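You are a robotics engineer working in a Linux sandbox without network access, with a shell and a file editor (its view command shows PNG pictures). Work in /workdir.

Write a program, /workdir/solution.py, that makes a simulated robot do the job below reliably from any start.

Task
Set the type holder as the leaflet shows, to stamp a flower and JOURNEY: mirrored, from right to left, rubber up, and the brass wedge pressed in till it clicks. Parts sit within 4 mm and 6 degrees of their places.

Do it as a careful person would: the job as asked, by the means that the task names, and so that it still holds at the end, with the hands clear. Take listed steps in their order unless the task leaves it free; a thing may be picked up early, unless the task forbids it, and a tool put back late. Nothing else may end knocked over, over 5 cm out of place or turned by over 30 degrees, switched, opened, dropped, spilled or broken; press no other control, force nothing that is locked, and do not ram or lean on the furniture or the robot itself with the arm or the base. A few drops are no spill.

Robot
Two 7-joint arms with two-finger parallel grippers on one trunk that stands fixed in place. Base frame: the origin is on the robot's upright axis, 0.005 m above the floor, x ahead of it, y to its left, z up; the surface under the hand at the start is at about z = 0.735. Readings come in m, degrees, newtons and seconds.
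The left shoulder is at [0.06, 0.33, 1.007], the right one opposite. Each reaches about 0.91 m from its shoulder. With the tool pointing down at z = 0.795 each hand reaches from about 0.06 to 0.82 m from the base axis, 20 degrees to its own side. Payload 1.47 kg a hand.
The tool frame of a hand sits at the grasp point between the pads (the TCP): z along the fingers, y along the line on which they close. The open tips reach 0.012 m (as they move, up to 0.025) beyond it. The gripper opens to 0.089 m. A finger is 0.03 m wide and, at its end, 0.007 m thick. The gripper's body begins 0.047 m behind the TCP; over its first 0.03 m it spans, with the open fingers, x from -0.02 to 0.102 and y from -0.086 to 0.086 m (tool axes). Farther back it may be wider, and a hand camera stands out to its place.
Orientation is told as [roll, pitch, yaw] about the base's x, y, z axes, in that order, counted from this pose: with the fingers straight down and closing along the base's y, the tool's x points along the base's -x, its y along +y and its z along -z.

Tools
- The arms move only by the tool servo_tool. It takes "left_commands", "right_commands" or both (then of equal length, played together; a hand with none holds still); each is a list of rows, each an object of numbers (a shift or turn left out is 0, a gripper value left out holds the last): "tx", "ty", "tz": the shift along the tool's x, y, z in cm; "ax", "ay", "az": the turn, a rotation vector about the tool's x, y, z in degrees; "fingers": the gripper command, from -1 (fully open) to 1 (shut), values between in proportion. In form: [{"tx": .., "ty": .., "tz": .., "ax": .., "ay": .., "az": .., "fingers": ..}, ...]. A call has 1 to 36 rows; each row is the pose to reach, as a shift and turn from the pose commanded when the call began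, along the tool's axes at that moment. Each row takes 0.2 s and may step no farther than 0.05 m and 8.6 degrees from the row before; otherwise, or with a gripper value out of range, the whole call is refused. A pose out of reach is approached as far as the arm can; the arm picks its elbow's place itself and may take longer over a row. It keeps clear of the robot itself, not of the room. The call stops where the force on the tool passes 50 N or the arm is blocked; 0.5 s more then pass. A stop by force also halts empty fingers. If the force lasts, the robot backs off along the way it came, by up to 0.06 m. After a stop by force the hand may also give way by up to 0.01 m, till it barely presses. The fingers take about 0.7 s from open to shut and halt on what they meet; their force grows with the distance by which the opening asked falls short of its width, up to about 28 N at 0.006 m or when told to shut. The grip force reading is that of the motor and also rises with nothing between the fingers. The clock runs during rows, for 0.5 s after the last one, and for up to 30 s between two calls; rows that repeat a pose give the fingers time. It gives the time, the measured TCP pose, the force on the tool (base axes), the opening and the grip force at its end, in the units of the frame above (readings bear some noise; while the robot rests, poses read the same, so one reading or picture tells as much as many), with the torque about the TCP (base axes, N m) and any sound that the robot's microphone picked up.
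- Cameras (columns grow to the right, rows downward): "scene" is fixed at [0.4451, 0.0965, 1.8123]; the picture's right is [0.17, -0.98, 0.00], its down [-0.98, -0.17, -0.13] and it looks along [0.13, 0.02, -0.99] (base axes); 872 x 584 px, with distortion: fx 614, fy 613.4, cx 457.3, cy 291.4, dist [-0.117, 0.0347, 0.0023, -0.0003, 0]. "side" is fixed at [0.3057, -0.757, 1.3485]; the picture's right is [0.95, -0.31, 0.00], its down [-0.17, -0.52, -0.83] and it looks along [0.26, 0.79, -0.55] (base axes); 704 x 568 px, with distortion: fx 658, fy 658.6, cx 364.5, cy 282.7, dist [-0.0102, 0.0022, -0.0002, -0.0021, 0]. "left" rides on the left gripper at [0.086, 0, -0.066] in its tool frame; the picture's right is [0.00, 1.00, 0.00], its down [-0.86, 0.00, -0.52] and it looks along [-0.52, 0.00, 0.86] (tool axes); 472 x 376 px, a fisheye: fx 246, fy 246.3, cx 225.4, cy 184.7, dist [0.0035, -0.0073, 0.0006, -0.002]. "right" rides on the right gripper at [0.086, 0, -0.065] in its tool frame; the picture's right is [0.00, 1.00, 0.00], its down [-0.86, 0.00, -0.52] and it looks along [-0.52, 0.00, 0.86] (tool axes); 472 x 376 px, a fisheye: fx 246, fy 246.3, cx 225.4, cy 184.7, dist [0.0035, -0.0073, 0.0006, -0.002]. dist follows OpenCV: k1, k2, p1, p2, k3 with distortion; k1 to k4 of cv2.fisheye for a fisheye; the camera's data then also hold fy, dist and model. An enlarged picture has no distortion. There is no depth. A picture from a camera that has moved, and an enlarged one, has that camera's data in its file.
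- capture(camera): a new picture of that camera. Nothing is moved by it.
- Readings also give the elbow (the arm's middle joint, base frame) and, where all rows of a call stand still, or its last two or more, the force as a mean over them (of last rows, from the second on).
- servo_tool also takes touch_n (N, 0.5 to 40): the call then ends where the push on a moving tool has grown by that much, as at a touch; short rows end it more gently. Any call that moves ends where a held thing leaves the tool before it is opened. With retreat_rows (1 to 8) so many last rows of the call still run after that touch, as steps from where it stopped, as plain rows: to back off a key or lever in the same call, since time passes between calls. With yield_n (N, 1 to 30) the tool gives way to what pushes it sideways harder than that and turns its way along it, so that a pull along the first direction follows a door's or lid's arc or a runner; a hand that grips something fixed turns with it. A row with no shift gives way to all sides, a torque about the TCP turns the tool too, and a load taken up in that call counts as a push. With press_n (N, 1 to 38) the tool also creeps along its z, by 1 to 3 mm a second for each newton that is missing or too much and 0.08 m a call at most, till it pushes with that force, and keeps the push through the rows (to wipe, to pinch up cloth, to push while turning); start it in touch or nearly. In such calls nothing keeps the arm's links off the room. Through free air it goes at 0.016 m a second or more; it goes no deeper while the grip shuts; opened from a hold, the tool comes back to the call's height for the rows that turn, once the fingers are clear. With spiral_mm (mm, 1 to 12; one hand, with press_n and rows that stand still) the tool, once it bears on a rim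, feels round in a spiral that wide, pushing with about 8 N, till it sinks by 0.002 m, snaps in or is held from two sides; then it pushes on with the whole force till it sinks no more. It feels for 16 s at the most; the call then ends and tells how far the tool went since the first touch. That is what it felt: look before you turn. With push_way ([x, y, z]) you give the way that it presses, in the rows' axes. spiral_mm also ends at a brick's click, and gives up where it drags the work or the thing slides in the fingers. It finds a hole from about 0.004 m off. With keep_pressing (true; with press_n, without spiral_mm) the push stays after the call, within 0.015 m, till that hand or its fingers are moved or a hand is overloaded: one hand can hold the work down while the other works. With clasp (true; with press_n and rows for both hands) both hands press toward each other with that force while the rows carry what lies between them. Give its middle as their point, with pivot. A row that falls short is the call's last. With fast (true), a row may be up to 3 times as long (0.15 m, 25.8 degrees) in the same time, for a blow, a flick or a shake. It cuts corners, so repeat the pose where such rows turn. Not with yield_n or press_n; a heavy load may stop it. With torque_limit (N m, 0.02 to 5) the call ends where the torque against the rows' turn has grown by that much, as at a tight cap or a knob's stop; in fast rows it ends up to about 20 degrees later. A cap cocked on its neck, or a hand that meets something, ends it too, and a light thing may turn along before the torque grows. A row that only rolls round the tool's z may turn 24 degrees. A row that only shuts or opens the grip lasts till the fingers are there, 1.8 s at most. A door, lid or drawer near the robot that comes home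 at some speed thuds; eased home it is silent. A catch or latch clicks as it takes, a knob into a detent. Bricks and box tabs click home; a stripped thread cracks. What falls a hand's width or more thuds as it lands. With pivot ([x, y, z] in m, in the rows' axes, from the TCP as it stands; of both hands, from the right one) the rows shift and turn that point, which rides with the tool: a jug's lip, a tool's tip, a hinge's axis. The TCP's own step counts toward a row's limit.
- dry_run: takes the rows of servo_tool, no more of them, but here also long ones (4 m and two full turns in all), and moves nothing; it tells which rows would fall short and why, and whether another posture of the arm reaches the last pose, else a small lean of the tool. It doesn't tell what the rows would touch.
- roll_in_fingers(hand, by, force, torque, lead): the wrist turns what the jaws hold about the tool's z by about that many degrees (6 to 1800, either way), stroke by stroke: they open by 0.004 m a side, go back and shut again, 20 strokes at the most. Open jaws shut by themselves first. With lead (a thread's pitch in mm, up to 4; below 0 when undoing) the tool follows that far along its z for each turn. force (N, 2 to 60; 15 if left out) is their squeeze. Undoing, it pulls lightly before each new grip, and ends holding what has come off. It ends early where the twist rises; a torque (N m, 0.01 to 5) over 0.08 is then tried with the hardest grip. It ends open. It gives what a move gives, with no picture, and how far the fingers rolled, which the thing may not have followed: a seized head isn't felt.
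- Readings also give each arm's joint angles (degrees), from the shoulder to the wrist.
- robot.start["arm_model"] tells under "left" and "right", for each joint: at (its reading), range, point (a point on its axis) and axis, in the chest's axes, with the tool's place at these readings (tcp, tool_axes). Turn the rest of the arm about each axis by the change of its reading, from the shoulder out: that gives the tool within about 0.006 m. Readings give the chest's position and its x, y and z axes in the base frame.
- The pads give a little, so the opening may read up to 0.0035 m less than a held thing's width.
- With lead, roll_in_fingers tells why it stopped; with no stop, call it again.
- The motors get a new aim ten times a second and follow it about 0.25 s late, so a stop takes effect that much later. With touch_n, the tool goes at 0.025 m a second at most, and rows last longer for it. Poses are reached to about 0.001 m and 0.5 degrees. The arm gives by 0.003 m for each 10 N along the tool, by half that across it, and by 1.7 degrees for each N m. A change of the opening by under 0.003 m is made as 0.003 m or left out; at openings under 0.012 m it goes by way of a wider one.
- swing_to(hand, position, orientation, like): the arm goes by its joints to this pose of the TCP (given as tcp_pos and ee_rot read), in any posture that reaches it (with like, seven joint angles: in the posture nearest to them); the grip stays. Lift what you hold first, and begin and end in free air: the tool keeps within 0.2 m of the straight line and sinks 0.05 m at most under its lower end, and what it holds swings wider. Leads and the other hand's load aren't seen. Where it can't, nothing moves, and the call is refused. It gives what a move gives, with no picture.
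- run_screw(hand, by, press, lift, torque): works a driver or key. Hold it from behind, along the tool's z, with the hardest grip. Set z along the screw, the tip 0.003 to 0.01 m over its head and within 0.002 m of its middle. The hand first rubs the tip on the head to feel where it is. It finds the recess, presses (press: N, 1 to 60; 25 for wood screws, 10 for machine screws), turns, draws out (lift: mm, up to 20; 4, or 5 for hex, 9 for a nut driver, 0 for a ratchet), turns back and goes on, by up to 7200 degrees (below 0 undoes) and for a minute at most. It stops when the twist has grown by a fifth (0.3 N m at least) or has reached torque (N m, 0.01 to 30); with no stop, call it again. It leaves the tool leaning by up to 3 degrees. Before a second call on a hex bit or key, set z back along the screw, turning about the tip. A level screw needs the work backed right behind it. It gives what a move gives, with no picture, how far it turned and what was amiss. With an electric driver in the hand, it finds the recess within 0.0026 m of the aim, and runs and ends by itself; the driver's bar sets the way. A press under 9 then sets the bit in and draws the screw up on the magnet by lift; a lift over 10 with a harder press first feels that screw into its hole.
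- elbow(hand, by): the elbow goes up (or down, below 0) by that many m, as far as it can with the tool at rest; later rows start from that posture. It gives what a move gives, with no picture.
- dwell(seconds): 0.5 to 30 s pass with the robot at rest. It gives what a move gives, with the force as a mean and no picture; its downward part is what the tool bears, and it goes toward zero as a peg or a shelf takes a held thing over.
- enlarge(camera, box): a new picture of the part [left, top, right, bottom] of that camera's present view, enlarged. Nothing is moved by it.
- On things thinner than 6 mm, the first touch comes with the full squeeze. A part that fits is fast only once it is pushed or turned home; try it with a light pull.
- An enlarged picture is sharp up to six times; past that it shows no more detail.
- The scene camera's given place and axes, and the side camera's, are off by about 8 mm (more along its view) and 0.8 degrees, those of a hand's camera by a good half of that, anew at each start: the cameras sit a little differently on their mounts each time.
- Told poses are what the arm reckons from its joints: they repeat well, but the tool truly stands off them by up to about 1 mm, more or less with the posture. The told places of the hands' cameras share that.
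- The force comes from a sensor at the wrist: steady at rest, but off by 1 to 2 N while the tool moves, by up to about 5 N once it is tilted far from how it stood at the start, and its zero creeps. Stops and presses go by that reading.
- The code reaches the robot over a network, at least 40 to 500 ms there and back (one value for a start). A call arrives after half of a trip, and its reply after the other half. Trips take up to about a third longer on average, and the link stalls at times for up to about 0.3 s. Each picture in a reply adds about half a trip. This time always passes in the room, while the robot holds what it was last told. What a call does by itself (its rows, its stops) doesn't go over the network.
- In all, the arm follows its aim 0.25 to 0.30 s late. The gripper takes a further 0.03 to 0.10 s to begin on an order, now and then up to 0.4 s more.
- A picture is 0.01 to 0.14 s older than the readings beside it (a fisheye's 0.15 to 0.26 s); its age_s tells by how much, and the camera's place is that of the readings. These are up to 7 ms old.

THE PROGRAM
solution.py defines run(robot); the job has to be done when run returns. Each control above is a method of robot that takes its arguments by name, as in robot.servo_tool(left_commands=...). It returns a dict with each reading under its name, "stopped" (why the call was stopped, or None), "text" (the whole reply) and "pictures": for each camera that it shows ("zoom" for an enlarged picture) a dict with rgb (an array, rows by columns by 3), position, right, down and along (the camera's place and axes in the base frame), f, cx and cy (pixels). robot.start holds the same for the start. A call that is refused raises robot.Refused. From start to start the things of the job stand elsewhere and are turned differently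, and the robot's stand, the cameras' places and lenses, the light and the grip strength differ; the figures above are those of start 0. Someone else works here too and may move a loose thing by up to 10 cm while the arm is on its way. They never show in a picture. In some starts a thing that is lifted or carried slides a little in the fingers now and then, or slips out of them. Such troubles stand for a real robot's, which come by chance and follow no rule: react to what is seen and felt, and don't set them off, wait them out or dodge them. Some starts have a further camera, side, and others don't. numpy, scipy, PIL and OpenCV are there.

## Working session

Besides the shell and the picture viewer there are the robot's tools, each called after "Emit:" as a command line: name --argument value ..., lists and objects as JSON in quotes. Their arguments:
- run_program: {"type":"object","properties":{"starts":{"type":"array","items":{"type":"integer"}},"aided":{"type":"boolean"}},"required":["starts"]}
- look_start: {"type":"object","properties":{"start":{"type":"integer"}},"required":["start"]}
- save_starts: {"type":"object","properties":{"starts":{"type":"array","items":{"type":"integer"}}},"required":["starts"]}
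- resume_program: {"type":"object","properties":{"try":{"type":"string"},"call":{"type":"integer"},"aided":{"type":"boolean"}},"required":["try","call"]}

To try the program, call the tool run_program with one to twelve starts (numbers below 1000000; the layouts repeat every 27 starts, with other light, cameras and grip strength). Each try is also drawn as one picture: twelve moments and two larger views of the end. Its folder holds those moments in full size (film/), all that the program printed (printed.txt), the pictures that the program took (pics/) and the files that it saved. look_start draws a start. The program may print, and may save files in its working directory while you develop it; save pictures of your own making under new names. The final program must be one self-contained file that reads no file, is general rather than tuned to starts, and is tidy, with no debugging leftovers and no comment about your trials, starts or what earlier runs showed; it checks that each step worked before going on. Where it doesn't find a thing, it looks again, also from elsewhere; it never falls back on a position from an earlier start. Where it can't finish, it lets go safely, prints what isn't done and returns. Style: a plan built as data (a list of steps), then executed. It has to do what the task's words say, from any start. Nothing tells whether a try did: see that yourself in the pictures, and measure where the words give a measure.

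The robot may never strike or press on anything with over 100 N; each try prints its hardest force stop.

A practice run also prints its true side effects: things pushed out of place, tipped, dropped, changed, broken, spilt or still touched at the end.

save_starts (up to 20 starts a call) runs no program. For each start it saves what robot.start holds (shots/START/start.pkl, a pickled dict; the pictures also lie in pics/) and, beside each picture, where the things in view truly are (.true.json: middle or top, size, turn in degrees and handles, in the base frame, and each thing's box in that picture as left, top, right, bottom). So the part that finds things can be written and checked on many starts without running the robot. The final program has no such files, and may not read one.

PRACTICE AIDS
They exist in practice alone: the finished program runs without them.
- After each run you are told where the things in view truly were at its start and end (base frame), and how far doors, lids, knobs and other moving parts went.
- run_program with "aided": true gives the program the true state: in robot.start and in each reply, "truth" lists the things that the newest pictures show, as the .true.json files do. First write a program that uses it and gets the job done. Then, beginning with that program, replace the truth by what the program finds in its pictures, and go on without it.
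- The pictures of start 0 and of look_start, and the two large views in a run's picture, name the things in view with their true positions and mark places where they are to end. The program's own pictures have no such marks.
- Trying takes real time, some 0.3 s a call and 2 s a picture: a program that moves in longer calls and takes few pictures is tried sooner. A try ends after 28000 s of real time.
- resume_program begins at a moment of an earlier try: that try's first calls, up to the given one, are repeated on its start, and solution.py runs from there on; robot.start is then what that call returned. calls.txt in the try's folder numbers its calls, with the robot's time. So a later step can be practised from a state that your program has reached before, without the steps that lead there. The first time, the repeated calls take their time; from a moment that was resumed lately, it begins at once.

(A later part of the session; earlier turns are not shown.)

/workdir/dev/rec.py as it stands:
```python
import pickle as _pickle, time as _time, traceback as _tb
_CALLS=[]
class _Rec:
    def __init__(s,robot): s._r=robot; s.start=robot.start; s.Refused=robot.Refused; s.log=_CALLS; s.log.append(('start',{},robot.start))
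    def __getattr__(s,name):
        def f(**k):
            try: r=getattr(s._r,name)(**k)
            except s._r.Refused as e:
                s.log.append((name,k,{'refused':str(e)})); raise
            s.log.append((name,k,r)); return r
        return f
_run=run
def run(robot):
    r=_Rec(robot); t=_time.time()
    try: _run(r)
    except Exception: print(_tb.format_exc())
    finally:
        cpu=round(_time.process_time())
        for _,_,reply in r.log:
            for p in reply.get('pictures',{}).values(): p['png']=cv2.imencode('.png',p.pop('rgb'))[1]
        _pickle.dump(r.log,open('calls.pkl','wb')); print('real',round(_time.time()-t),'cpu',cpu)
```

```bash
cd /workdir && n=$(grep -n "E was not found" runs/025_start69/log.txt | head -1 | cut -d: -f1); sed -n "$((n-16)),$((n+64))p" runs/025_start69/log.txt | grep -v "seated\|inspect" | cut -c1-120; echo; n=$(grep -n "R was not found" runs/025_start70/log.txt | head -1 | cut -d: -f1); sed -n "$((n-22)),$((n+70))p" runs/025_start70/log.txt | grep -v "seated\|inspect\|survey" | cut -c1-120
```

```text
[909] grip E right 24.300 24.668 [-0.66 -0.28  0.59] [ 0.1  0.4 -0.2] [ -4.4  30.3  22.6 112.7 -17.5  40.3  24.6]
[912] ## set the E block: dev drop
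[916] truth E [0.699, 0.099, 0.747] [-170.   73.   13.] 91.000 90
[916] truth Y [0.69, 0.134, 0.749] [-206.   68.   15.] 19.000 0
[916] truth wedge [0.728, -0.055, 0.742] [-14.  85.   8.] -139.000 90
[918] survey Y 1.890 [0.6901 0.1347 0.7485] 21 1
[918] survey E 1.710 [ 0.7299 -0.0569  0.7424] 131 0
[918] survey wedge 1.380 [0.697  0.0994 0.7461] 89 -1
[927] examine E 3 0.671 [ 0.7284 -0.0554  0.7424] [-0.75 -0.66  0.  ]
[927] box E 0.772 148 [-12.25  83.44   8.09] [ 0.7265 -0.0571  0.7423] [-1.    0.01 -0.02]
[927] examine E 3 0.691 [ 0.7284 -0.0554  0.7425] [-0.75 -0.66  0.  ]
[927] examine wedge 3 0.866 [ 0.7281 -0.0557  0.7423] [0.75 0.66 0.  ]
[937] box E 0.635 72 [-50.23   0.98  29.83] [ 0.6403 -0.0284  0.7641] [ 1.   -0.08  0.03]
[937] ## set the E block: the E was not found
[941] truth E [0.699, 0.099, 0.747] [-170.   73.   13.] 91.000 90
[941] truth Y [0.69, 0.134, 0.749] [-206.   68.   15.] 19.000 0
[941] truth wedge [0.728, -0.055, 0.742] [-14.  85.   8.] -139.000 90
[943] survey Y 1.890 [0.6901 0.1347 0.7485] 21 1
[943] survey E 1.720 [ 0.73   -0.0569  0.7424] 131 0
[943] survey wedge 1.390 [0.6964 0.1001 0.7466] 85 0
[952] examine E 3 0.640 [ 0.7284 -0.0553  0.7426] [-0.75 -0.66  0.  ]
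[952] box E 0.732 137 [-13.93  85.59   8.19] [ 0.7284 -0.0551  0.7424] [ 1.   -0.01  0.01]
[952] examine E 3 0.668 [ 0.7265 -0.0569  0.7428] [-0.75 -0.66  0.  ]
[952] examine wedge 3 0.838 [ 0.728  -0.0556  0.7425] [0.75 0.66 0.  ]
[962] box E 0.585 40 [-49.5    0.84  29.6 ] [ 0.6403 -0.0292  0.7638] [-0.99  0.09  0.05]
[962] ## set the E block: the E was not found
[966] truth E [0.699, 0.099, 0.747] [-170.   73.   13.] 91.000 90
[966] truth Y [0.69, 0.134, 0.749] [-206.   68.   15.] 19.000 0
[966] truth wedge [0.728, -0.055, 0.742] [-14.  85.   8.] -139.000 90
[968] survey Y 1.890 [0.6901 0.1347 0.7485] 21 1
[968] survey E 1.720 [ 0.73   -0.0569  0.7424] 131 0
[968] survey wedge 1.390 [0.6967 0.0993 0.7461] 89 1
[977] examine E 3 0.636 [ 0.7284 -0.0554  0.7426] [-0.75 -0.66  0.  ]
[977] box E 0.691 104 [-13.88  85.67   8.13] [ 0.7285 -0.0552  0.7424] [ 1.   -0.01 -0.01]
[977] examine E 3 0.656 [ 0.7265 -0.057   0.7428] [-0.75 -0.66  0.  ]
[977] examine wedge 3 0.859 [ 0.728  -0.0557  0.7425] [0.75 0.66 0.  ]
[987] box E 0.645 80 [-49.54   0.86  29.6 ] [ 0.6403 -0.0291  0.7638] [ 1.   -0.09  0.03]
[987] ## set the E block: the E was not found
[991] truth E [0.699, 0.099, 0.747] [-170.   73.   13.] 91.000 90
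[991] truth Y [0.69, 0.134, 0.749] [-206.   68.   15.] 19.000 0
[991] truth wedge [0.728, -0.055, 0.742] [-14.  85.   8.] -139.000 90
[993] survey Y 1.890 [0.6901 0.1347 0.7485] 21 1
[993] survey E 1.710 [0.6984 0.0996 0.7466] -90 0
[993] survey wedge 1.690 [ 0.7285 -0.0558  0.7422] 42 0
[1002] examine E 3 0.846 [0.6984 0.0995 0.7469] [-1.   -0.04  0.  ]
[1016] move E left tipping 10.000 0.023 [0.426  0.0025 0.7364]
[1020] relocate E 1.000 [-0.19 -1.27  0.38] 0.875
[1023] met [-1.01 -0.01 -2.29]
[1023] ## set the E block: a finger met something beside the E
[1027] truth E [0.699, 0.099, 0.747] [-170.   73.   13.] 91.000 90
[1027] truth Y [0.691, 0.134, 0.749] [-206.   69.   15.] 20.000 0
[1027] truth wedge [0.728, -0.055, 0.742] [-14.  85.   8.] -139.000 90
[1029] survey Y 1.900 [0.6907 0.1347 0.7485] 21 1
[1029] survey E 1.720 [ 0.73   -0.0569  0.7424] 131 0
[1029] survey wedge 1.370 [0.6965 0.1001 0.7466] 85 0
[1038] examine E 3 0.621 [ 0.7284 -0.0555  0.7425] [-0.75 -0.66  0.  ]
[1038] box E 0.710 114 [-13.78  85.63   8.08] [ 0.7285 -0.0553  0.7423] [-1.    0.01 -0.01]
[1038] examine E 3 0.642 [ 0.7264 -0.0571  0.7427] [-0.75 -0.66  0.  ]
[1038] examine wedge 3 0.862 [ 0.7279 -0.0558  0.7425] [0.75 0.66 0.  ]
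[1048] box E 0.564 31 [-49.97  -0.84  24.47] [ 0.6386 -0.0289  0.7587] [ 0.03 -0.03 -1.  ]
[1048] ## set the E block: the E was not found

[631] move R right seating 2.300 0.037 [ 0.6209 -0.1079  0.7547]
[634] relocate R 1.000 [ 0.55 -0.5   0.15] 1.285
[638] grip R right 23.100 23.429 [-1.7  -0.24  0.45] [-0.3 -0.5  0.5] [  3.4  34.1  39.9 112.2 -30.7  44.5  92.5]
[641] ## set the R block: dev drop
[661] examine R 4 0.613 [0.6282 0.0444 0.7525] [1.   0.05 0.  ]
[661] box R 0.601 93 [-156.15   20.67    8.03] [0.6266 0.0444 0.7514] [-0.99 -0.01 -0.1 ]
[661] examine R 4 0.618 [0.6265 0.0443 0.7527] [-1.   -0.04  0.  ]
[661] examine wedge 4 0.956 [0.6258 0.0442 0.7515] [1.   0.05 0.  ]
[672] box R 0.552 31 [-10.28  -1.34  45.89] [ 0.6191 -0.1029  0.7892] [ 0.05  0.   -1.  ]
[672] ## set the R block: the R was not found
[692] examine R 4 0.614 [0.6281 0.0445 0.7526] [1.   0.05 0.  ]
[692] box R 0.632 117 [-155.97   20.51    7.31] [0.6264 0.0443 0.7507] [-1.    0.02 -0.07]
[692] examine R 4 0.614 [0.6281 0.0445 0.7525] [1.   0.05 0.  ]
[692] examine wedge 4 0.995 [0.6257 0.0443 0.7512] [1.   0.05 0.  ]
[703] box R 0.574 61 [ 8.23 -1.94 49.3 ] [ 0.6203 -0.1214  0.7927] [-0.09  0.99  0.09]
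[703] ## set the R block: the R was not found
[723] examine R 4 0.612 [0.628  0.0446 0.7522] [1.   0.05 0.  ]
[723] box R 0.616 102 [-156.22   20.71    7.52] [0.6266 0.0445 0.7509] [ 1.    0.   -0.08]
[723] examine R 4 0.618 [0.6263 0.0445 0.7525] [-1.   -0.05  0.  ]
[723] examine wedge 4 0.961 [0.6257 0.0443 0.7514] [1.   0.06 0.  ]
[734] box R 0.559 38 [-10.22  -1.52  45.66] [ 0.6189 -0.103   0.789 ] [ 0.05 -0.05 -1.  ]
[734] ## set the R block: the R was not found
[754] examine R 4 0.616 [0.6281 0.0445 0.7523] [1.   0.05 0.  ]
[754] box R 0.600 89 [-156.15   20.74    7.65] [0.6267 0.0445 0.751 ] [-1.    0.   -0.08]
[754] examine R 4 0.616 [0.6281 0.0445 0.7523] [1.   0.05 0.  ]
[754] examine wedge 4 0.958 [0.6258 0.0442 0.7515] [1.   0.06 0.  ]
[765] box R 0.529 23 [-11.39  -1.57  46.82] [ 0.6187 -0.1018  0.7902] [ 0.06  1.   -0.03]
[765] ## set the R block: the R was not found
[781] examine R 3 0.920 [ 0.7179 -0.0562  0.7573] [ 0. -0. -1.]
[784] move R right tipping 2.100 0.032 [0.474  0.0326 0.7596]
[787] relocate R 1.000 [-0.08 -0.29  0.04] 0.153
[791] grip R right 17.500 17.835 [ 0.04 -0.86 -0.05] [ 0.2 -0.4  1. ] [ 3.3 61.4 22.6 59.8  0.2 58.  96.9]
[796] put [ 0.16  0.31 -0.19] [ -24.9   71.1   51.    98.6 -150.   -25.8   60.1]
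[801] truth R [0.473, 0.047, 0.755] [-174. -132.   12.] 0.000 90
[815] examine R 4 0.979 [0.474  0.0466 0.7555] [0.01 1.   0.  ]
[818] move R right tipping 0.900 0.032 [ 0.44   -0.0564  0.7454]
[821] relocate R 1.000 [-0.41  0.46  0.25] 0.091
[825] grip R right 17.500 17.835 [ 0.74 -0.02  0.14] [ 0.5 -0.2  0.8] [ 27.2  49.4  30.5  81.1 -36.   75.4 -22.4]
[829] put [ 0.42 -0.02 -0.28] [-61.9  69.6  66.3 143.5  -9.   10.1 -93.1]
[834] truth R [0.441, -0.055, 0.756] [ -76. -174.   13.] -2.000 0
```

```bash
cd /workdir && ls && ls src dev && wc -l src/*.py && cat dev/build.py
```

```text
dev
my
pics
runs
shots
solution.py
src
start0
dev:
base.py
build.py
cases.py
cases015.pkl
cases016a.pkl
cases016b.pkl
drop.py
e1.py
e2.py
e3.py
e4.py
e5.py
e6.py
e7.py
ed.py
lib.py
log.py
m1.py
m2.py
m3.py
m4.py
m5.py
m6.py
m7.py
meas.py
mont.py
q1.py
q2.py
q3.py
q4.py
q5.py
q6.py
q7.py
q8.py
rec.py
refuse.py
resume.py
scen.py
scenes.pkl
seed.py
solution_019.py
src_011
src_014
src_015
src_018
stats.py
sum.py
survey2.py
survey3.py
survey4.py
survey5.py
survey_R.pkl
survey_check.py
surveys.pkl
t1.py
t2.py
t3.py
t57.py
t58.py
t59.py
t60.py
x1.py

src:
a_shapes.py
b_vision.py
c_finding.py
d_arm.py
e_grasps.py
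f_job.py
  192 src/a_shapes.py
  310 src/b_vision.py
  391 src/c_finding.py
  181 src/d_arm.py
  161 src/e_grasps.py
  465 src/f_job.py
 1700 total
"""build.py [devfile]: concatenate src/ into solution.py; with a dev file, append the recorder and that file."""
import sys,glob,re
text=''.join(open(f).read() for f in sorted(glob.glob('/workdir/src/*.py'))).rstrip('\n')+'\n'
if len(sys.argv)>1:
    text+='\n\n'+''.join(open(f).read()+'\n' for f in sys.argv[1:] if f!='rec')+open('/workdir/dev/rec.py').read()
else:
    text=re.sub(r'(?m)^ *log\(.*\n','',text)
open('/workdir/solution.py','w').write(text)
```

```bash
cd /workdir && cat src/a_shapes.py src/b_vision.py
```

```text
"""Set a word stamp: a flower and JOURNEY go into the type holder, then the brass wedge is pressed in.

The scene camera finds the parts, a hand camera measures them from close by, and touch ends every
set-down. Shapes are given in mm at the kit's nominal size; all else is in m, degrees and N.
"""
import itertools
from collections import Counter
from dataclasses import dataclass, field, replace
from typing import Callable

import cv2
import numpy as np
from scipy.ndimage import gaussian_filter1d
from scipy.spatial.transform import Rotation

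MM = 0.001
UP = np.array([0.0, 0.0, 1.0])
TABLE_HEIGHT = 0.735           # roughly; it is measured at each start
MEETING_POINT = (0.42, 0.0)    # both arms reach it with ease


class Trouble(Exception):
    """A step did not go as meant; the text says what was seen or felt."""


# ------------------------------------------------------------------------------------------------
# Poses
# ------------------------------------------------------------------------------------------------

def turn(axis, degrees):
    """The 4 x 4 pose of a turn about the axis 'x', 'y' or 'z'."""
    i, j = {"x": (1, 2), "y": (2, 0), "z": (0, 1)}[axis]
    pose = np.eye(4)
    pose[i, i] = pose[j, j] = np.cos(np.radians(degrees))
    pose[j, i] = np.sin(np.radians(degrees))
    pose[i, j] = -pose[j, i]
    return pose


def shift(x=0.0, y=0.0, z=0.0):
    pose = np.eye(4)
    pose[:3, 3] = x, y, z
    return pose


def nudge(x):
    """The pose of a shift x[:3] with a turn by the rotation vector x[3:6] (degrees)."""
    pose = shift(*x[:3])
    pose[:3, :3] = cv2.Rodrigues(np.radians(np.asarray(x[3:6], float)))[0]
    return pose


def motion(pose):
    """The x whose nudge is this pose."""
    return np.concatenate([pose[:3, 3], Rotation.from_matrix(pose[:3, :3]).as_rotvec(degrees=True)])


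def carry(pose, points):
    return np.asarray(points, float) @ pose[:3, :3].T + pose[:3, 3]


def inverse(pose):
    return np.linalg.inv(pose)


def unit(vectors):
    return vectors / np.maximum(np.linalg.norm(vectors, axis=-1, keepdims=True), 1e-12)


def wrap(degrees):
    return (degrees + 180.0) % 360.0 - 180.0


def bearing(vector):
    return float(np.degrees(np.arctan2(vector[1], vector[0])))


def angle_between(a, b):
    """The size of the turn from one pose to another."""
    return float(np.degrees(np.arccos(np.clip((np.trace(a[:3, :3].T @ b[:3, :3]) - 1) / 2, -1, 1))))


def corners(low, high):
    return np.array(list(itertools.product(*zip(low, high))), float)


# ------------------------------------------------------------------------------------------------
# The kit. A part's frame is at the middle of its foot: x along the line of type towards the
# flower's end, y towards the top of the letters, z up. The holder's frame is turned alike.
# ------------------------------------------------------------------------------------------------

DEPTH, WOOD_HEIGHT, TYPE_HEIGHT = 24.0, 26.0, 27.8
HOLDER_LENGTH, HOLDER_WIDTH, HOLDER_HEIGHT = 193.4, 42.0, 23.1
END_WALL, CHANNEL_WIDTH, FLOOR_HEIGHT, PIN_FROM_END = 11.4, 24.8, 11.6, 19.5
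EDGE_RADIUS = 0.8
HOLDER_IN_CLEATS = [corners([-x, -y, 0], [x, y, z]) for x, y, z in
                    [(HOLDER_LENGTH / 2, HOLDER_WIDTH / 2, HOLDER_HEIGHT), (57.7, 33.5, 6), (109.5, 12.5, 6)]]
HOLDER_WALLS = [corners([x, y, 0], [HOLDER_LENGTH / 2, HOLDER_WIDTH / 2, z]) * [side, side, 1] for side in (-1, 1)
                for x, y, z in [(-HOLDER_LENGTH / 2, CHANNEL_WIDTH / 2, HOLDER_HEIGHT),
                                (-HOLDER_LENGTH / 2, -5, FLOOR_HEIGHT),
                                (HOLDER_LENGTH / 2 - END_WALL, -HOLDER_WIDTH / 2, HOLDER_HEIGHT)]]
LEAFLET_LEAN = 0.66                        # how far it stands back for each unit of its height, at the least
LEAFLET_MARGIN = shift(y=0.005, z=0.012)   # the room kept before and over its lower edge


def outline(text):
    return np.array([point.split(",") for point in text.split()], float)


def with_half_turn(points):
    return np.vstack([points, -points])


def with_mirror_image(points):
    return np.vstack([points, points[::-1] * [-1, 1]])


def arc(x, radius, start, end, count):
    angles = np.radians(np.linspace(start, end, count))
    return np.column_stack([x + radius * np.cos(angles), radius * np.sin(angles)])


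PETAL = np.vstack([arc(7.93, 2.28, -123, 123, 11), [3.75, 0.0]])

# The raised rubber as seen from above; it lies to the left of each outline.
GLYPHS = {
    "flower": [arc(0, 2.47, 0, 337.5, 16)] + [PETAL @ turn("z", a)[:2, :2] for a in range(0, 360, 45)],
    "J": [outline("-5.5,9.5 -5.5,-3.3 -5.2,-5.5 -4.65,-6.9 -3.5,-8.45 -2.1,-9.2 -0.4,-9.55 1.2,-9.5 "
                  "2.1,-9.2 3.5,-8.45 4.6,-7.05 5.1,-5.8 5.4,-4.3 5.45,-2.45 1.5,-2.45 1.3,-4.05 0.9,-4.7 "
                  "0.15,-5 -0.7,-4.65 -1.05,-4.05 -1.25,-2.7 -1.25,9.5")],
    "O": [with_half_turn(outline("0,9.55 -2.1,9.4 -4.4,8.8 -6.1,7.9 -7.2,7 -8.15,5.7 -8.9,4.2 -9.4,2.2 "
                                 "-9.55,0 -9.4,-2.2 -8.9,-4.2 -8.15,-5.7 -7.2,-7 -6.1,-7.9 -4.4,-8.8 -2.1,-9.4")),
          with_half_turn(outline("0.9,5.05 2.2,4.5 3.05,3.6 3.45,2.85 3.72,1.4 3.72,-1.4 3.45,-2.85 "
                                 "3.05,-3.6 2.2,-4.5 0.9,-5.05"))],
    "U": [with_mirror_image(outline("-0.5,-5 -1.7,-4.5 -2.5,-3.55 -2.85,-2.45 -2.9,9.5 -8.1,9.5 -8.1,-2.5 "
                                    "-7.85,-4.1 -7.4,-5.5 -6.8,-6.6 -5.6,-7.85 -4.55,-8.55 -2.8,-9.2 -0.7,-9.5"))],
    "R": [outline("7.35,9.52 -2.8,9.52 -4.5,8.9 -5.85,7.65 -6.85,5.3 -7,3.85 -6.85,2.4 -6.05,0.3 -5.35,-0.65 "
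                  "-4.1,-1.55 -7.35,-9.5 -2.05,-9.5 0.65,-2.65 2.52,-2.65 2.52,-9.5 7.35,-9.5"),
          outline("-1.5,4.85 -0.7,5.2 2.48,5.2 2.48,1.66 -0.85,1.66 -1.75,2.3 -2.05,3.1 -2,4")],
    "N": [with_half_turn(outline("-3.6,9.52 -8.8,9.52 -8.8,-9.52 -3.85,-9.52 3.58,-0.4"))],
    "E": [outline("-5.95,9.52 -5.95,4.95 1.63,4.95 1.63,2.3 -4.9,2.3 -4.9,-2.05 1.63,-2.05 1.63,-5 "
                  "-6.17,-5 -6.17,-9.52 6.18,-9.52 6.18,9.52")],
    "Y": [with_mirror_image(outline("-0.02,3.3 -2.5,9.52 -6.85,9.52 -1.97,-2.2 -1.97,-9.52"))],
}


@dataclass
class Part:
    name: str
    size: np.ndarray      # width along the line, depth, height
    body: np.ndarray      # corners of the convex body, set in by its edges' radius
    radius: float
    glyph: list           # outlines of the rubber; empty for the wedge
    alike: tuple          # turns about z that leave it the same

    @property
    def middle(self):
        return UP * self.size[2] / 2


def type_block(name, width, alike=(0,)):
    inner = np.array([width / 2, DEPTH / 2, WOOD_HEIGHT]) - EDGE_RADIUS
    body = corners([-inner[0], -inner[1], EDGE_RADIUS], inner)
    return Part(name, np.array([width, DEPTH, TYPE_HEIGHT]), body, EDGE_RADIUS, GLYPHS[name], alike)


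WEDGE = Part("wedge", np.array([15.4, DEPTH, 23.1]),
             np.vstack([corners([-7.7, -12, 5.8], [7.7, 12, 23.1]), corners([-6.4, -11.7, 0], [6.4, 11.7, 0])[::2]]),
             0.0, [], (0, 180))
BLOCKS = [type_block("flower", 24.0, (0, 90, 180, 270)), type_block("J", 14.43),
          type_block("O", 22.57, (0, 180)), type_block("U", 19.69), type_block("R", 18.27),
          type_block("N", 21.12, (0, 180)), type_block("E", 15.86), type_block("Y", 17.13)]
PARTS = {part.name: part for part in BLOCKS + [WEDGE]}

# The turns that lay a part on each of its faces; the first leaves it standing.
FACES = [np.eye(4), turn("y", 90), turn("y", -90), turn("x", 90), turn("x", -90), turn("x", 180)]


def line_places():
    """Each part's x in the holder: the blocks share the channel's slack, the wedge is on its pin."""
    pin, end = PIN_FROM_END - HOLDER_LENGTH / 2, HOLDER_LENGTH / 2 - END_WALL
    slack = end - pin - WEDGE.size[0] / 2 - sum(block.size[0] for block in BLOCKS)
    places = {WEDGE.name: pin}
    for block in BLOCKS:
        end -= slack / (len(BLOCKS) + 4) + block.size[0]
        places[block.name] = end + block.size[0] / 2
    return places


PLACES = line_places()


# ------------------------------------------------------------------------------------------------
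# Pictures
# ------------------------------------------------------------------------------------------------

class View:
    """A picture and its camera. `fix` corrects the camera's told place; `tone` is the mat's colour."""

    def __init__(self, picture, fix, tone):
        self.picture, self.fix, self.tone = picture, fix, tone
        u, _, vt = np.linalg.svd(np.column_stack([picture["right"], picture["down"], picture["along"]]))
        self.told = shift(*picture["position"])
        self.told[:3, :3] = u @ vt
        self.cues = {}

    @property
    def eye(self):
        return (self.told @ self.fix)[:3, 3]

    def project(self, points):
        """The points' pixels, and the pixels to a metre at each."""
        camera, picture = self.told @ self.fix, self.picture
        local = (np.asarray(points, float) - camera[:3, 3]) @ camera[:3, :3]
        depth = np.maximum(local[..., 2], 1e-3)
        x, y = local[..., 0] / depth, local[..., 1] / depth
        r, k = np.hypot(x, y) + 1e-12, picture.get("dist")
        if picture.get("model") == "fisheye":
            a = np.arctan(r)
            gain = a * (1 + k[0] * a ** 2 + k[1] * a ** 4 + k[2] * a ** 6 + k[3] * a ** 8) / r
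            x, y = x * gain, y * gain
        elif k is not None:
            q = np.minimum(r, 1.2) ** 2
            gain = 1 + k[0] * q + k[1] * q ** 2 + k[4] * q ** 3
            x, y = (x * gain + 2 * k[2] * x * y + k[3] * (r * r + 2 * x * x),
                    y * gain + 2 * k[3] * x * y + k[2] * (r * r + 2 * y * y))
        pixels = np.stack([picture["f"] * x + picture["cx"],
                           picture.get("fy", picture["f"]) * y + picture["cy"]], axis=-1)
        return pixels, picture["f"] / depth

    def shows(self, points, margin=3.0):
        pixels = self.project(points)[0]
        rows, columns = self.picture["rgb"].shape[:2]
        return ((pixels > margin) & (pixels < np.array([columns, rows]) - 1 - margin)).all(axis=-1)

    def cue(self, name):
        """'colour': log RGB; 'red' and 'warm': how much redder and warmer than the mat."""
        if not self.cues:
            log = np.log(cv2.GaussianBlur(self.picture["rgb"].astype(np.float32), (0, 0), 0.8) + 6)
            red = log[..., 0] - log[..., 1] - np.float32(self.tone[0])
            warm = red + log[..., 0] - log[..., 2] - np.float32(self.tone[1])
            self.cues = {"colour": log, "red": red, "warm": warm, "solid": np.clip(warm, 0.15, 0.85)}
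        return self.cues[name]

    def at(self, name, pixels):
        pixels = pixels.astype(np.float32)
        return cv2.remap(self.cue(name), pixels[..., 0], pixels[..., 1], cv2.INTER_LINEAR,
                         borderMode=cv2.BORDER_REPLICATE)

    def grain(self, fine, coarse):
        """The way that edges run near each pixel, as a complex number of the doubled angle (blurs in pixels)."""
        log = cv2.GaussianBlur(self.cue("colour"), (0, 0), fine)
        along = (np.gradient(log, axis=0) - 1j * np.gradient(log, axis=1)) * fine
        grain = (along ** 2).sum(axis=2) / ((np.abs(along) ** 2).sum(axis=2) + 0.06 ** 2)
        return cv2.GaussianBlur(grain.real, (0, 0), coarse) + 1j * cv2.GaussianBlur(grain.imag, (0, 0), coarse)

    def sample(self, name, points):
        """A cue at a grid of points."""
        return self.at(name, self.project(points)[0])


def level_grid(middle, half_x, half_y, step):
    """Points of a level plane: x grows with the column, y with the row."""
    nx, ny = round(half_x / step), round(half_y / step)
    x, y = np.meshgrid(np.arange(-nx, nx + 1) * step, np.arange(-ny, ny + 1) * step)
    return np.stack([x, y, np.zeros_like(x)], axis=-1) + middle


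def mat_tone(picture, grid):
    """The mat's log red/green and log red/blue: the usual colour among the greener half of the grid."""
    view = View(picture, np.eye(4), (0.0, 0.0))
    log = view.sample("colour", grid)[view.shows(grid)]
    tones = log[:, :1] - log[:, 1:]
    return np.median(tones[tones[:, 0] <= np.percentile(tones[:, 0], 70)], axis=0)


# ------------------------------------------------------------------------------------------------
# Fitting a shape's edges to pictures
# ------------------------------------------------------------------------------------------------

@dataclass
class Edges:
    """Points on edges, in a shape's frame. The cue falls off across them, `radius` beyond the point."""
    points: np.ndarray
    along: np.ndarray
    outward: np.ndarray
    radius: float
    cue: str

    def only(self, keep):
        return Edges(self.points[keep], self.along[keep], self.outward[keep], self.radius, self.cue)


def edge_points(segments, spacing, radius, cue, margin=0.0):
    """Edges from (start, end, outward) triples, kept `margin` away from the ends."""
    rows = []
    for start, end, outward in segments:
        start, end = np.asarray(start, float), np.asarray(end, float)
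        length = np.linalg.norm(end - start)
        if length > 2 * margin + 0.3:
            count = int(np.ceil((length - 2 * margin) / spacing))
            for way in margin + (np.arange(count) + 0.5) * (length - 2 * margin) / count:
                rows.append([start + (end - start) * way / length, (end - start) / length, outward])
    rows = np.array(rows, float).reshape(-1, 3, 3)
    return Edges(rows[:, 0], rows[:, 1], rows[:, 2], radius, cue)


def rubber_rim(part):
    segments = [((*a, TYPE_HEIGHT), (*b, TYPE_HEIGHT), unit(np.array([b[1] - a[1], a[0] - b[0], 0.0])))
                for line in part.glyph for a, b in zip(line, np.roll(line, -1, axis=0))]
    return edge_points(segments, 1.0, 0.0, "red", margin=0.25)


def rubber_mask(part):
    """The glyph at ten pixels to the mm, about the pixel (150, 150)."""
    mask = np.zeros((301, 301), np.uint8)
    return cv2.fillPoly(mask, [np.round(line * 10 + 150).astype(np.int32) for line in part.glyph], 1)


RIMS = {block.name: rubber_rim(block) for block in BLOCKS}
RUBBER = {block.name: rubber_mask(block) for block in BLOCKS}


def is_rubber(part, points):
    """Whether the points lie within the glyph, as seen from above."""
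    index = np.clip(np.round(points * 10 + 150), 0, 300).astype(int)
    return RUBBER[part.name][index[..., 1], index[..., 0]] > 0


def meets_rubber(part, eye, points):
    """Whether the lines of sight through these points pass through the rubber."""
    rays = points - eye
    return np.any([is_rubber(part, eye + rays * (z - eye[2]) / (rays[:, 2:] + 1e-9))
                   for z in np.linspace(WOOD_HEIGHT, TYPE_HEIGHT, 5)], axis=0)


def glyph_edges(part, eye):
    """The border of the red as seen from the eye: the rubber's foot where its wall shows, else its top."""
    rim = RIMS[part.name]
    if unit(eye - UP * TYPE_HEIGHT)[2] < 0.3:
        return rim.only(np.zeros(len(rim.points), bool))
    points = rim.points.copy()
    points[((eye - points) * rim.outward).sum(axis=1) > 0, 2] = WOOD_HEIGHT
    free = ~meets_rubber(part, eye, points + 0.7 * rim.outward)
    return Edges(points, rim.along, rim.outward, 0.0, "red").only(free)


def silhouette_edges(part, eye):
    """The outline of the part's body as seen from the eye."""
    sight = unit(part.middle - eye)
    plane = np.linalg.svd(sight[None])[2][1:]
    rays = part.body - eye
    ring = cv2.convexHull(np.float32(100 * rays @ plane.T / (rays @ sight)[:, None]), returnPoints=False)[:, 0]
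    segments = []
    for a, b in zip(part.body[ring], part.body[np.roll(ring, -1)]):
        outward = unit(np.cross(a - eye, b - eye))
        if np.linalg.norm(np.cross(b - a, sight)) > 2.5:
            segments.append((a, b, outward * np.sign(outward @ (a - part.middle))))
    edges = edge_points(segments, 1.2, part.radius, "solid", margin=0.8)
    if part.glyph:
        edges = edges.only(~meets_rubber(part, eye, edges.points + (part.radius + 0.5) * edges.outward))
    return edges


def top_edges(part, eye):
    """What marks an upright part even against wood: its glyph, or the rim of the wedge's top."""
    if part.glyph:
        return [glyph_edges(part, eye)]
    rim = corners([*-part.size[:2] / 2, part.size[2]], part.size * [0.5, 0.5, 1])[[0, 4, 6, 2]]
    segments = [(a, b, unit((a + b) * [1, 1, 0])) for a, b in zip(rim, np.roll(rim, -1, axis=0))]
    return [edge_points(segments, 1.0, 0.0, "colour", margin=0.8)]


def held_edges(part, eye):
    """What marks an upright part in the fingers, whose pads hide the sides of the wedge's top."""
    if part.glyph:
        return top_edges(part, eye)
    top, body = top_edges(part, eye)[0], replace(silhouette_edges(part, eye), cue="colour")
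    return [top.only(np.abs(top.points[:, 1]) < DEPTH / 2 - 1), body.only(body.points[:, 2] < part.size[2] - 3)]


def all_edges(part, eye):
    """What marks a part on the mat, however it lies."""
    return [silhouette_edges(part, eye)] + ([glyph_edges(part, eye)] if part.glyph else [])


def faint_edges(part, eye):
    """The same by any change of colour, for a part that is seen against wood."""
    return [replace(edges, cue="colour") for edges in all_edges(part, eye)]


def box_segments(part):
    """The twelve edges of the box round the part's body, as (start, end, outward)."""
    box, signs = corners(part.body.min(axis=0), part.body.max(axis=0)), corners([-1] * 3, [1] * 3)
    return [(box[i], box[i | bit], unit(signs[i] + signs[i | bit]))
            for i in range(8) for bit in (1, 2, 4) if not i & bit]


def face_the_eye(edges, eye):
    """For each point on a box's edges, whether one of the two faces that meet there is turned to the eye."""
    return ((eye - edges.points) * edges.outward).max(axis=-1) > 0


def holder_edges(eye):
    """The rails' outer top edges and the brass stop's, where nothing of the holder shows beyond them."""
    x, y = HOLDER_LENGTH / 2 - EDGE_RADIUS, HOLDER_WIDTH / 2 - EDGE_RADIUS
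    z, inner, stop = HOLDER_HEIGHT - EDGE_RADIUS, CHANNEL_WIDTH / 2, END_WALL - HOLDER_LENGTH / 2 - EDGE_RADIUS
    signs = list(itertools.product((-1, 1), (-1, 1)))
    on_mat = [((e * x, s * y, z), (e * 63, s * y, z), (0, s, 0)) for e, s in signs]
    on_mat += [((e * x, s * y, z), (e * x, s * (inner + 1.5), z), (e, 0, 0)) for e, s in signs] * 3
    others = [((-50, s * y, z), (50, s * y, z), (0, s, 0)) for s in (-1, 1)]
    others += [((stop, 2 - inner, z), (stop, inner - 2, z), (1, 0, 0))] * 2
    groups = [edge_points(on_mat, 2.0, EDGE_RADIUS, "solid", 1.0), edge_points(others, 2.5, EDGE_RADIUS, "colour")]
    return [e.only(((eye - e.points) * e.outward).sum(axis=1) < 0) for e in groups]


@dataclass
class Found:
    """Edge points with the pixels where the picture shows them."""
    view: View
    edges: Edges
    normals: np.ndarray
    pixels: np.ndarray
    clear: np.ndarray
    density: np.ndarray

    def misses(self, shape):
        """How far the shape's edges lie from those seen, in m."""
        pixels = self.view.project(carry(shape, self.edges.points))[0]
        return ((pixels - self.pixels) * self.normals).sum(axis=1) / self.density + self.edges.radius * MM


def find_edges(view, shape, edges, reach):
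    """Look across each edge point, up to `reach` m either way, for the strongest step of its cue."""
    edges = edges.only(view.shows(carry(shape, edges.points), 6.0))
    if not len(edges.points):
        return None
    pixels = view.project(carry(shape, edges.points))[0]
    along = unit(view.project(carry(shape, edges.points + 0.1 * edges.along))[0] - pixels)
    normals = np.column_stack([along[:, 1], -along[:, 0]])
    sight = unit(edges.points - carry(inverse(shape), view.eye))
    across = unit(np.cross(edges.along, sight))
    across *= np.sign((across * edges.outward).sum(axis=1))[:, None]
    density = ((view.project(carry(shape, edges.points + 0.1 * across))[0] - pixels) * normals).sum(axis=1)
    normals *= np.sign(density)[:, None]
    density = np.maximum(np.abs(density) / (0.1 * np.linalg.norm(shape[:3, 0])), 1.0)
    pixels = pixels + normals * (edges.radius * MM * density)[:, None]

    step = max(0.4, reach * np.median(density) / 16)
    ways = np.arange(-24, 25) * step
    profile = view.at(edges.cue, pixels[:, None] + ways[None, :, None] * normals[:, None])
    sigma = max(1.0, 0.8 / step)
    slope = -gaussian_filter1d(profile, sigma, axis=1, order=1, mode="nearest")
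    slope = np.linalg.norm(slope, axis=2) if slope.ndim == 3 else slope
    span = max(reach * np.median(density), 2.5)
    best = np.clip((slope * np.exp(-0.5 * (ways / span) ** 2) * (np.abs(ways) <= span)).argmax(axis=1), 6, 42)
    row = np.arange(len(best))
    a, b, c = slope[row, best - 1], slope[row, best], slope[row, best + 1]
    way = ways[best] + step * np.clip(0.5 * (a - c) / np.minimum(a - 2 * b + c, -1e-9), -1, 1)
    fall = profile[row, best - 6] - profile[row, best + 6]
    clear = (np.linalg.norm(fall, axis=1) if fall.ndim == 2 else fall) > 0.12
    return Found(view, edges, normals, pixels + normals * way[:, None], clear, density)


def adjust(misses, x, spread, noise, trust=1.0):
    """Robust least squares: the x, expected within `spread` of zero, that brings misses(x) within `noise`."""
    for _ in range(4):
        miss = misses(x)
        slopes = np.column_stack([(misses(x + 1e-3 * step) - miss) / 1e-3 for step in np.diag(spread)])
        weight = trust / (noise ** 2 + miss ** 2)
        x = x - spread * np.linalg.solve(slopes.T @ (weight[:, None] * slopes) + np.eye(len(x)),
                                         slopes.T @ (weight * miss) + x / spread)
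    return x


def fit(views, edges_from, model, spread, reaches, slack, start=None):
    """Fit a shape to the views, looking less far for its edges in each round.

    model(x) gives the matrix from the shape's mm to the base frame, and may set the views' fixes.
    edges_from(eye) lists the edges that show from an eye in the shape's frame.
    Returns x and, for each edge point, whether it was seen where x puts it.
    """
    spread = np.asarray(spread, float)
    x, found = np.zeros(len(spread)) if start is None else start, []

    def misses(at):
        shape = model(at)
        return np.concatenate([f.misses(shape) for f in found])

    for reach in reaches:
        shape = model(x)
        found = [find_edges(view, shape, edges, reach * MM) for view in views
                 for edges in edges_from(carry(inverse(shape), view.eye))]
        found = [f for f in found if f is not None]
        if not found:
            return x, np.zeros(1, bool)
        clear = np.concatenate([f.clear for f in found])
        x = adjust(misses, x, spread, max(slack, reach / 5) * MM, 0.25 * clear)
    allowed = np.maximum(2.5 * slack * MM, 1.0 / np.concatenate([f.density for f in found]))
    return x, clear & (np.abs(misses(x)) < allowed)
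```

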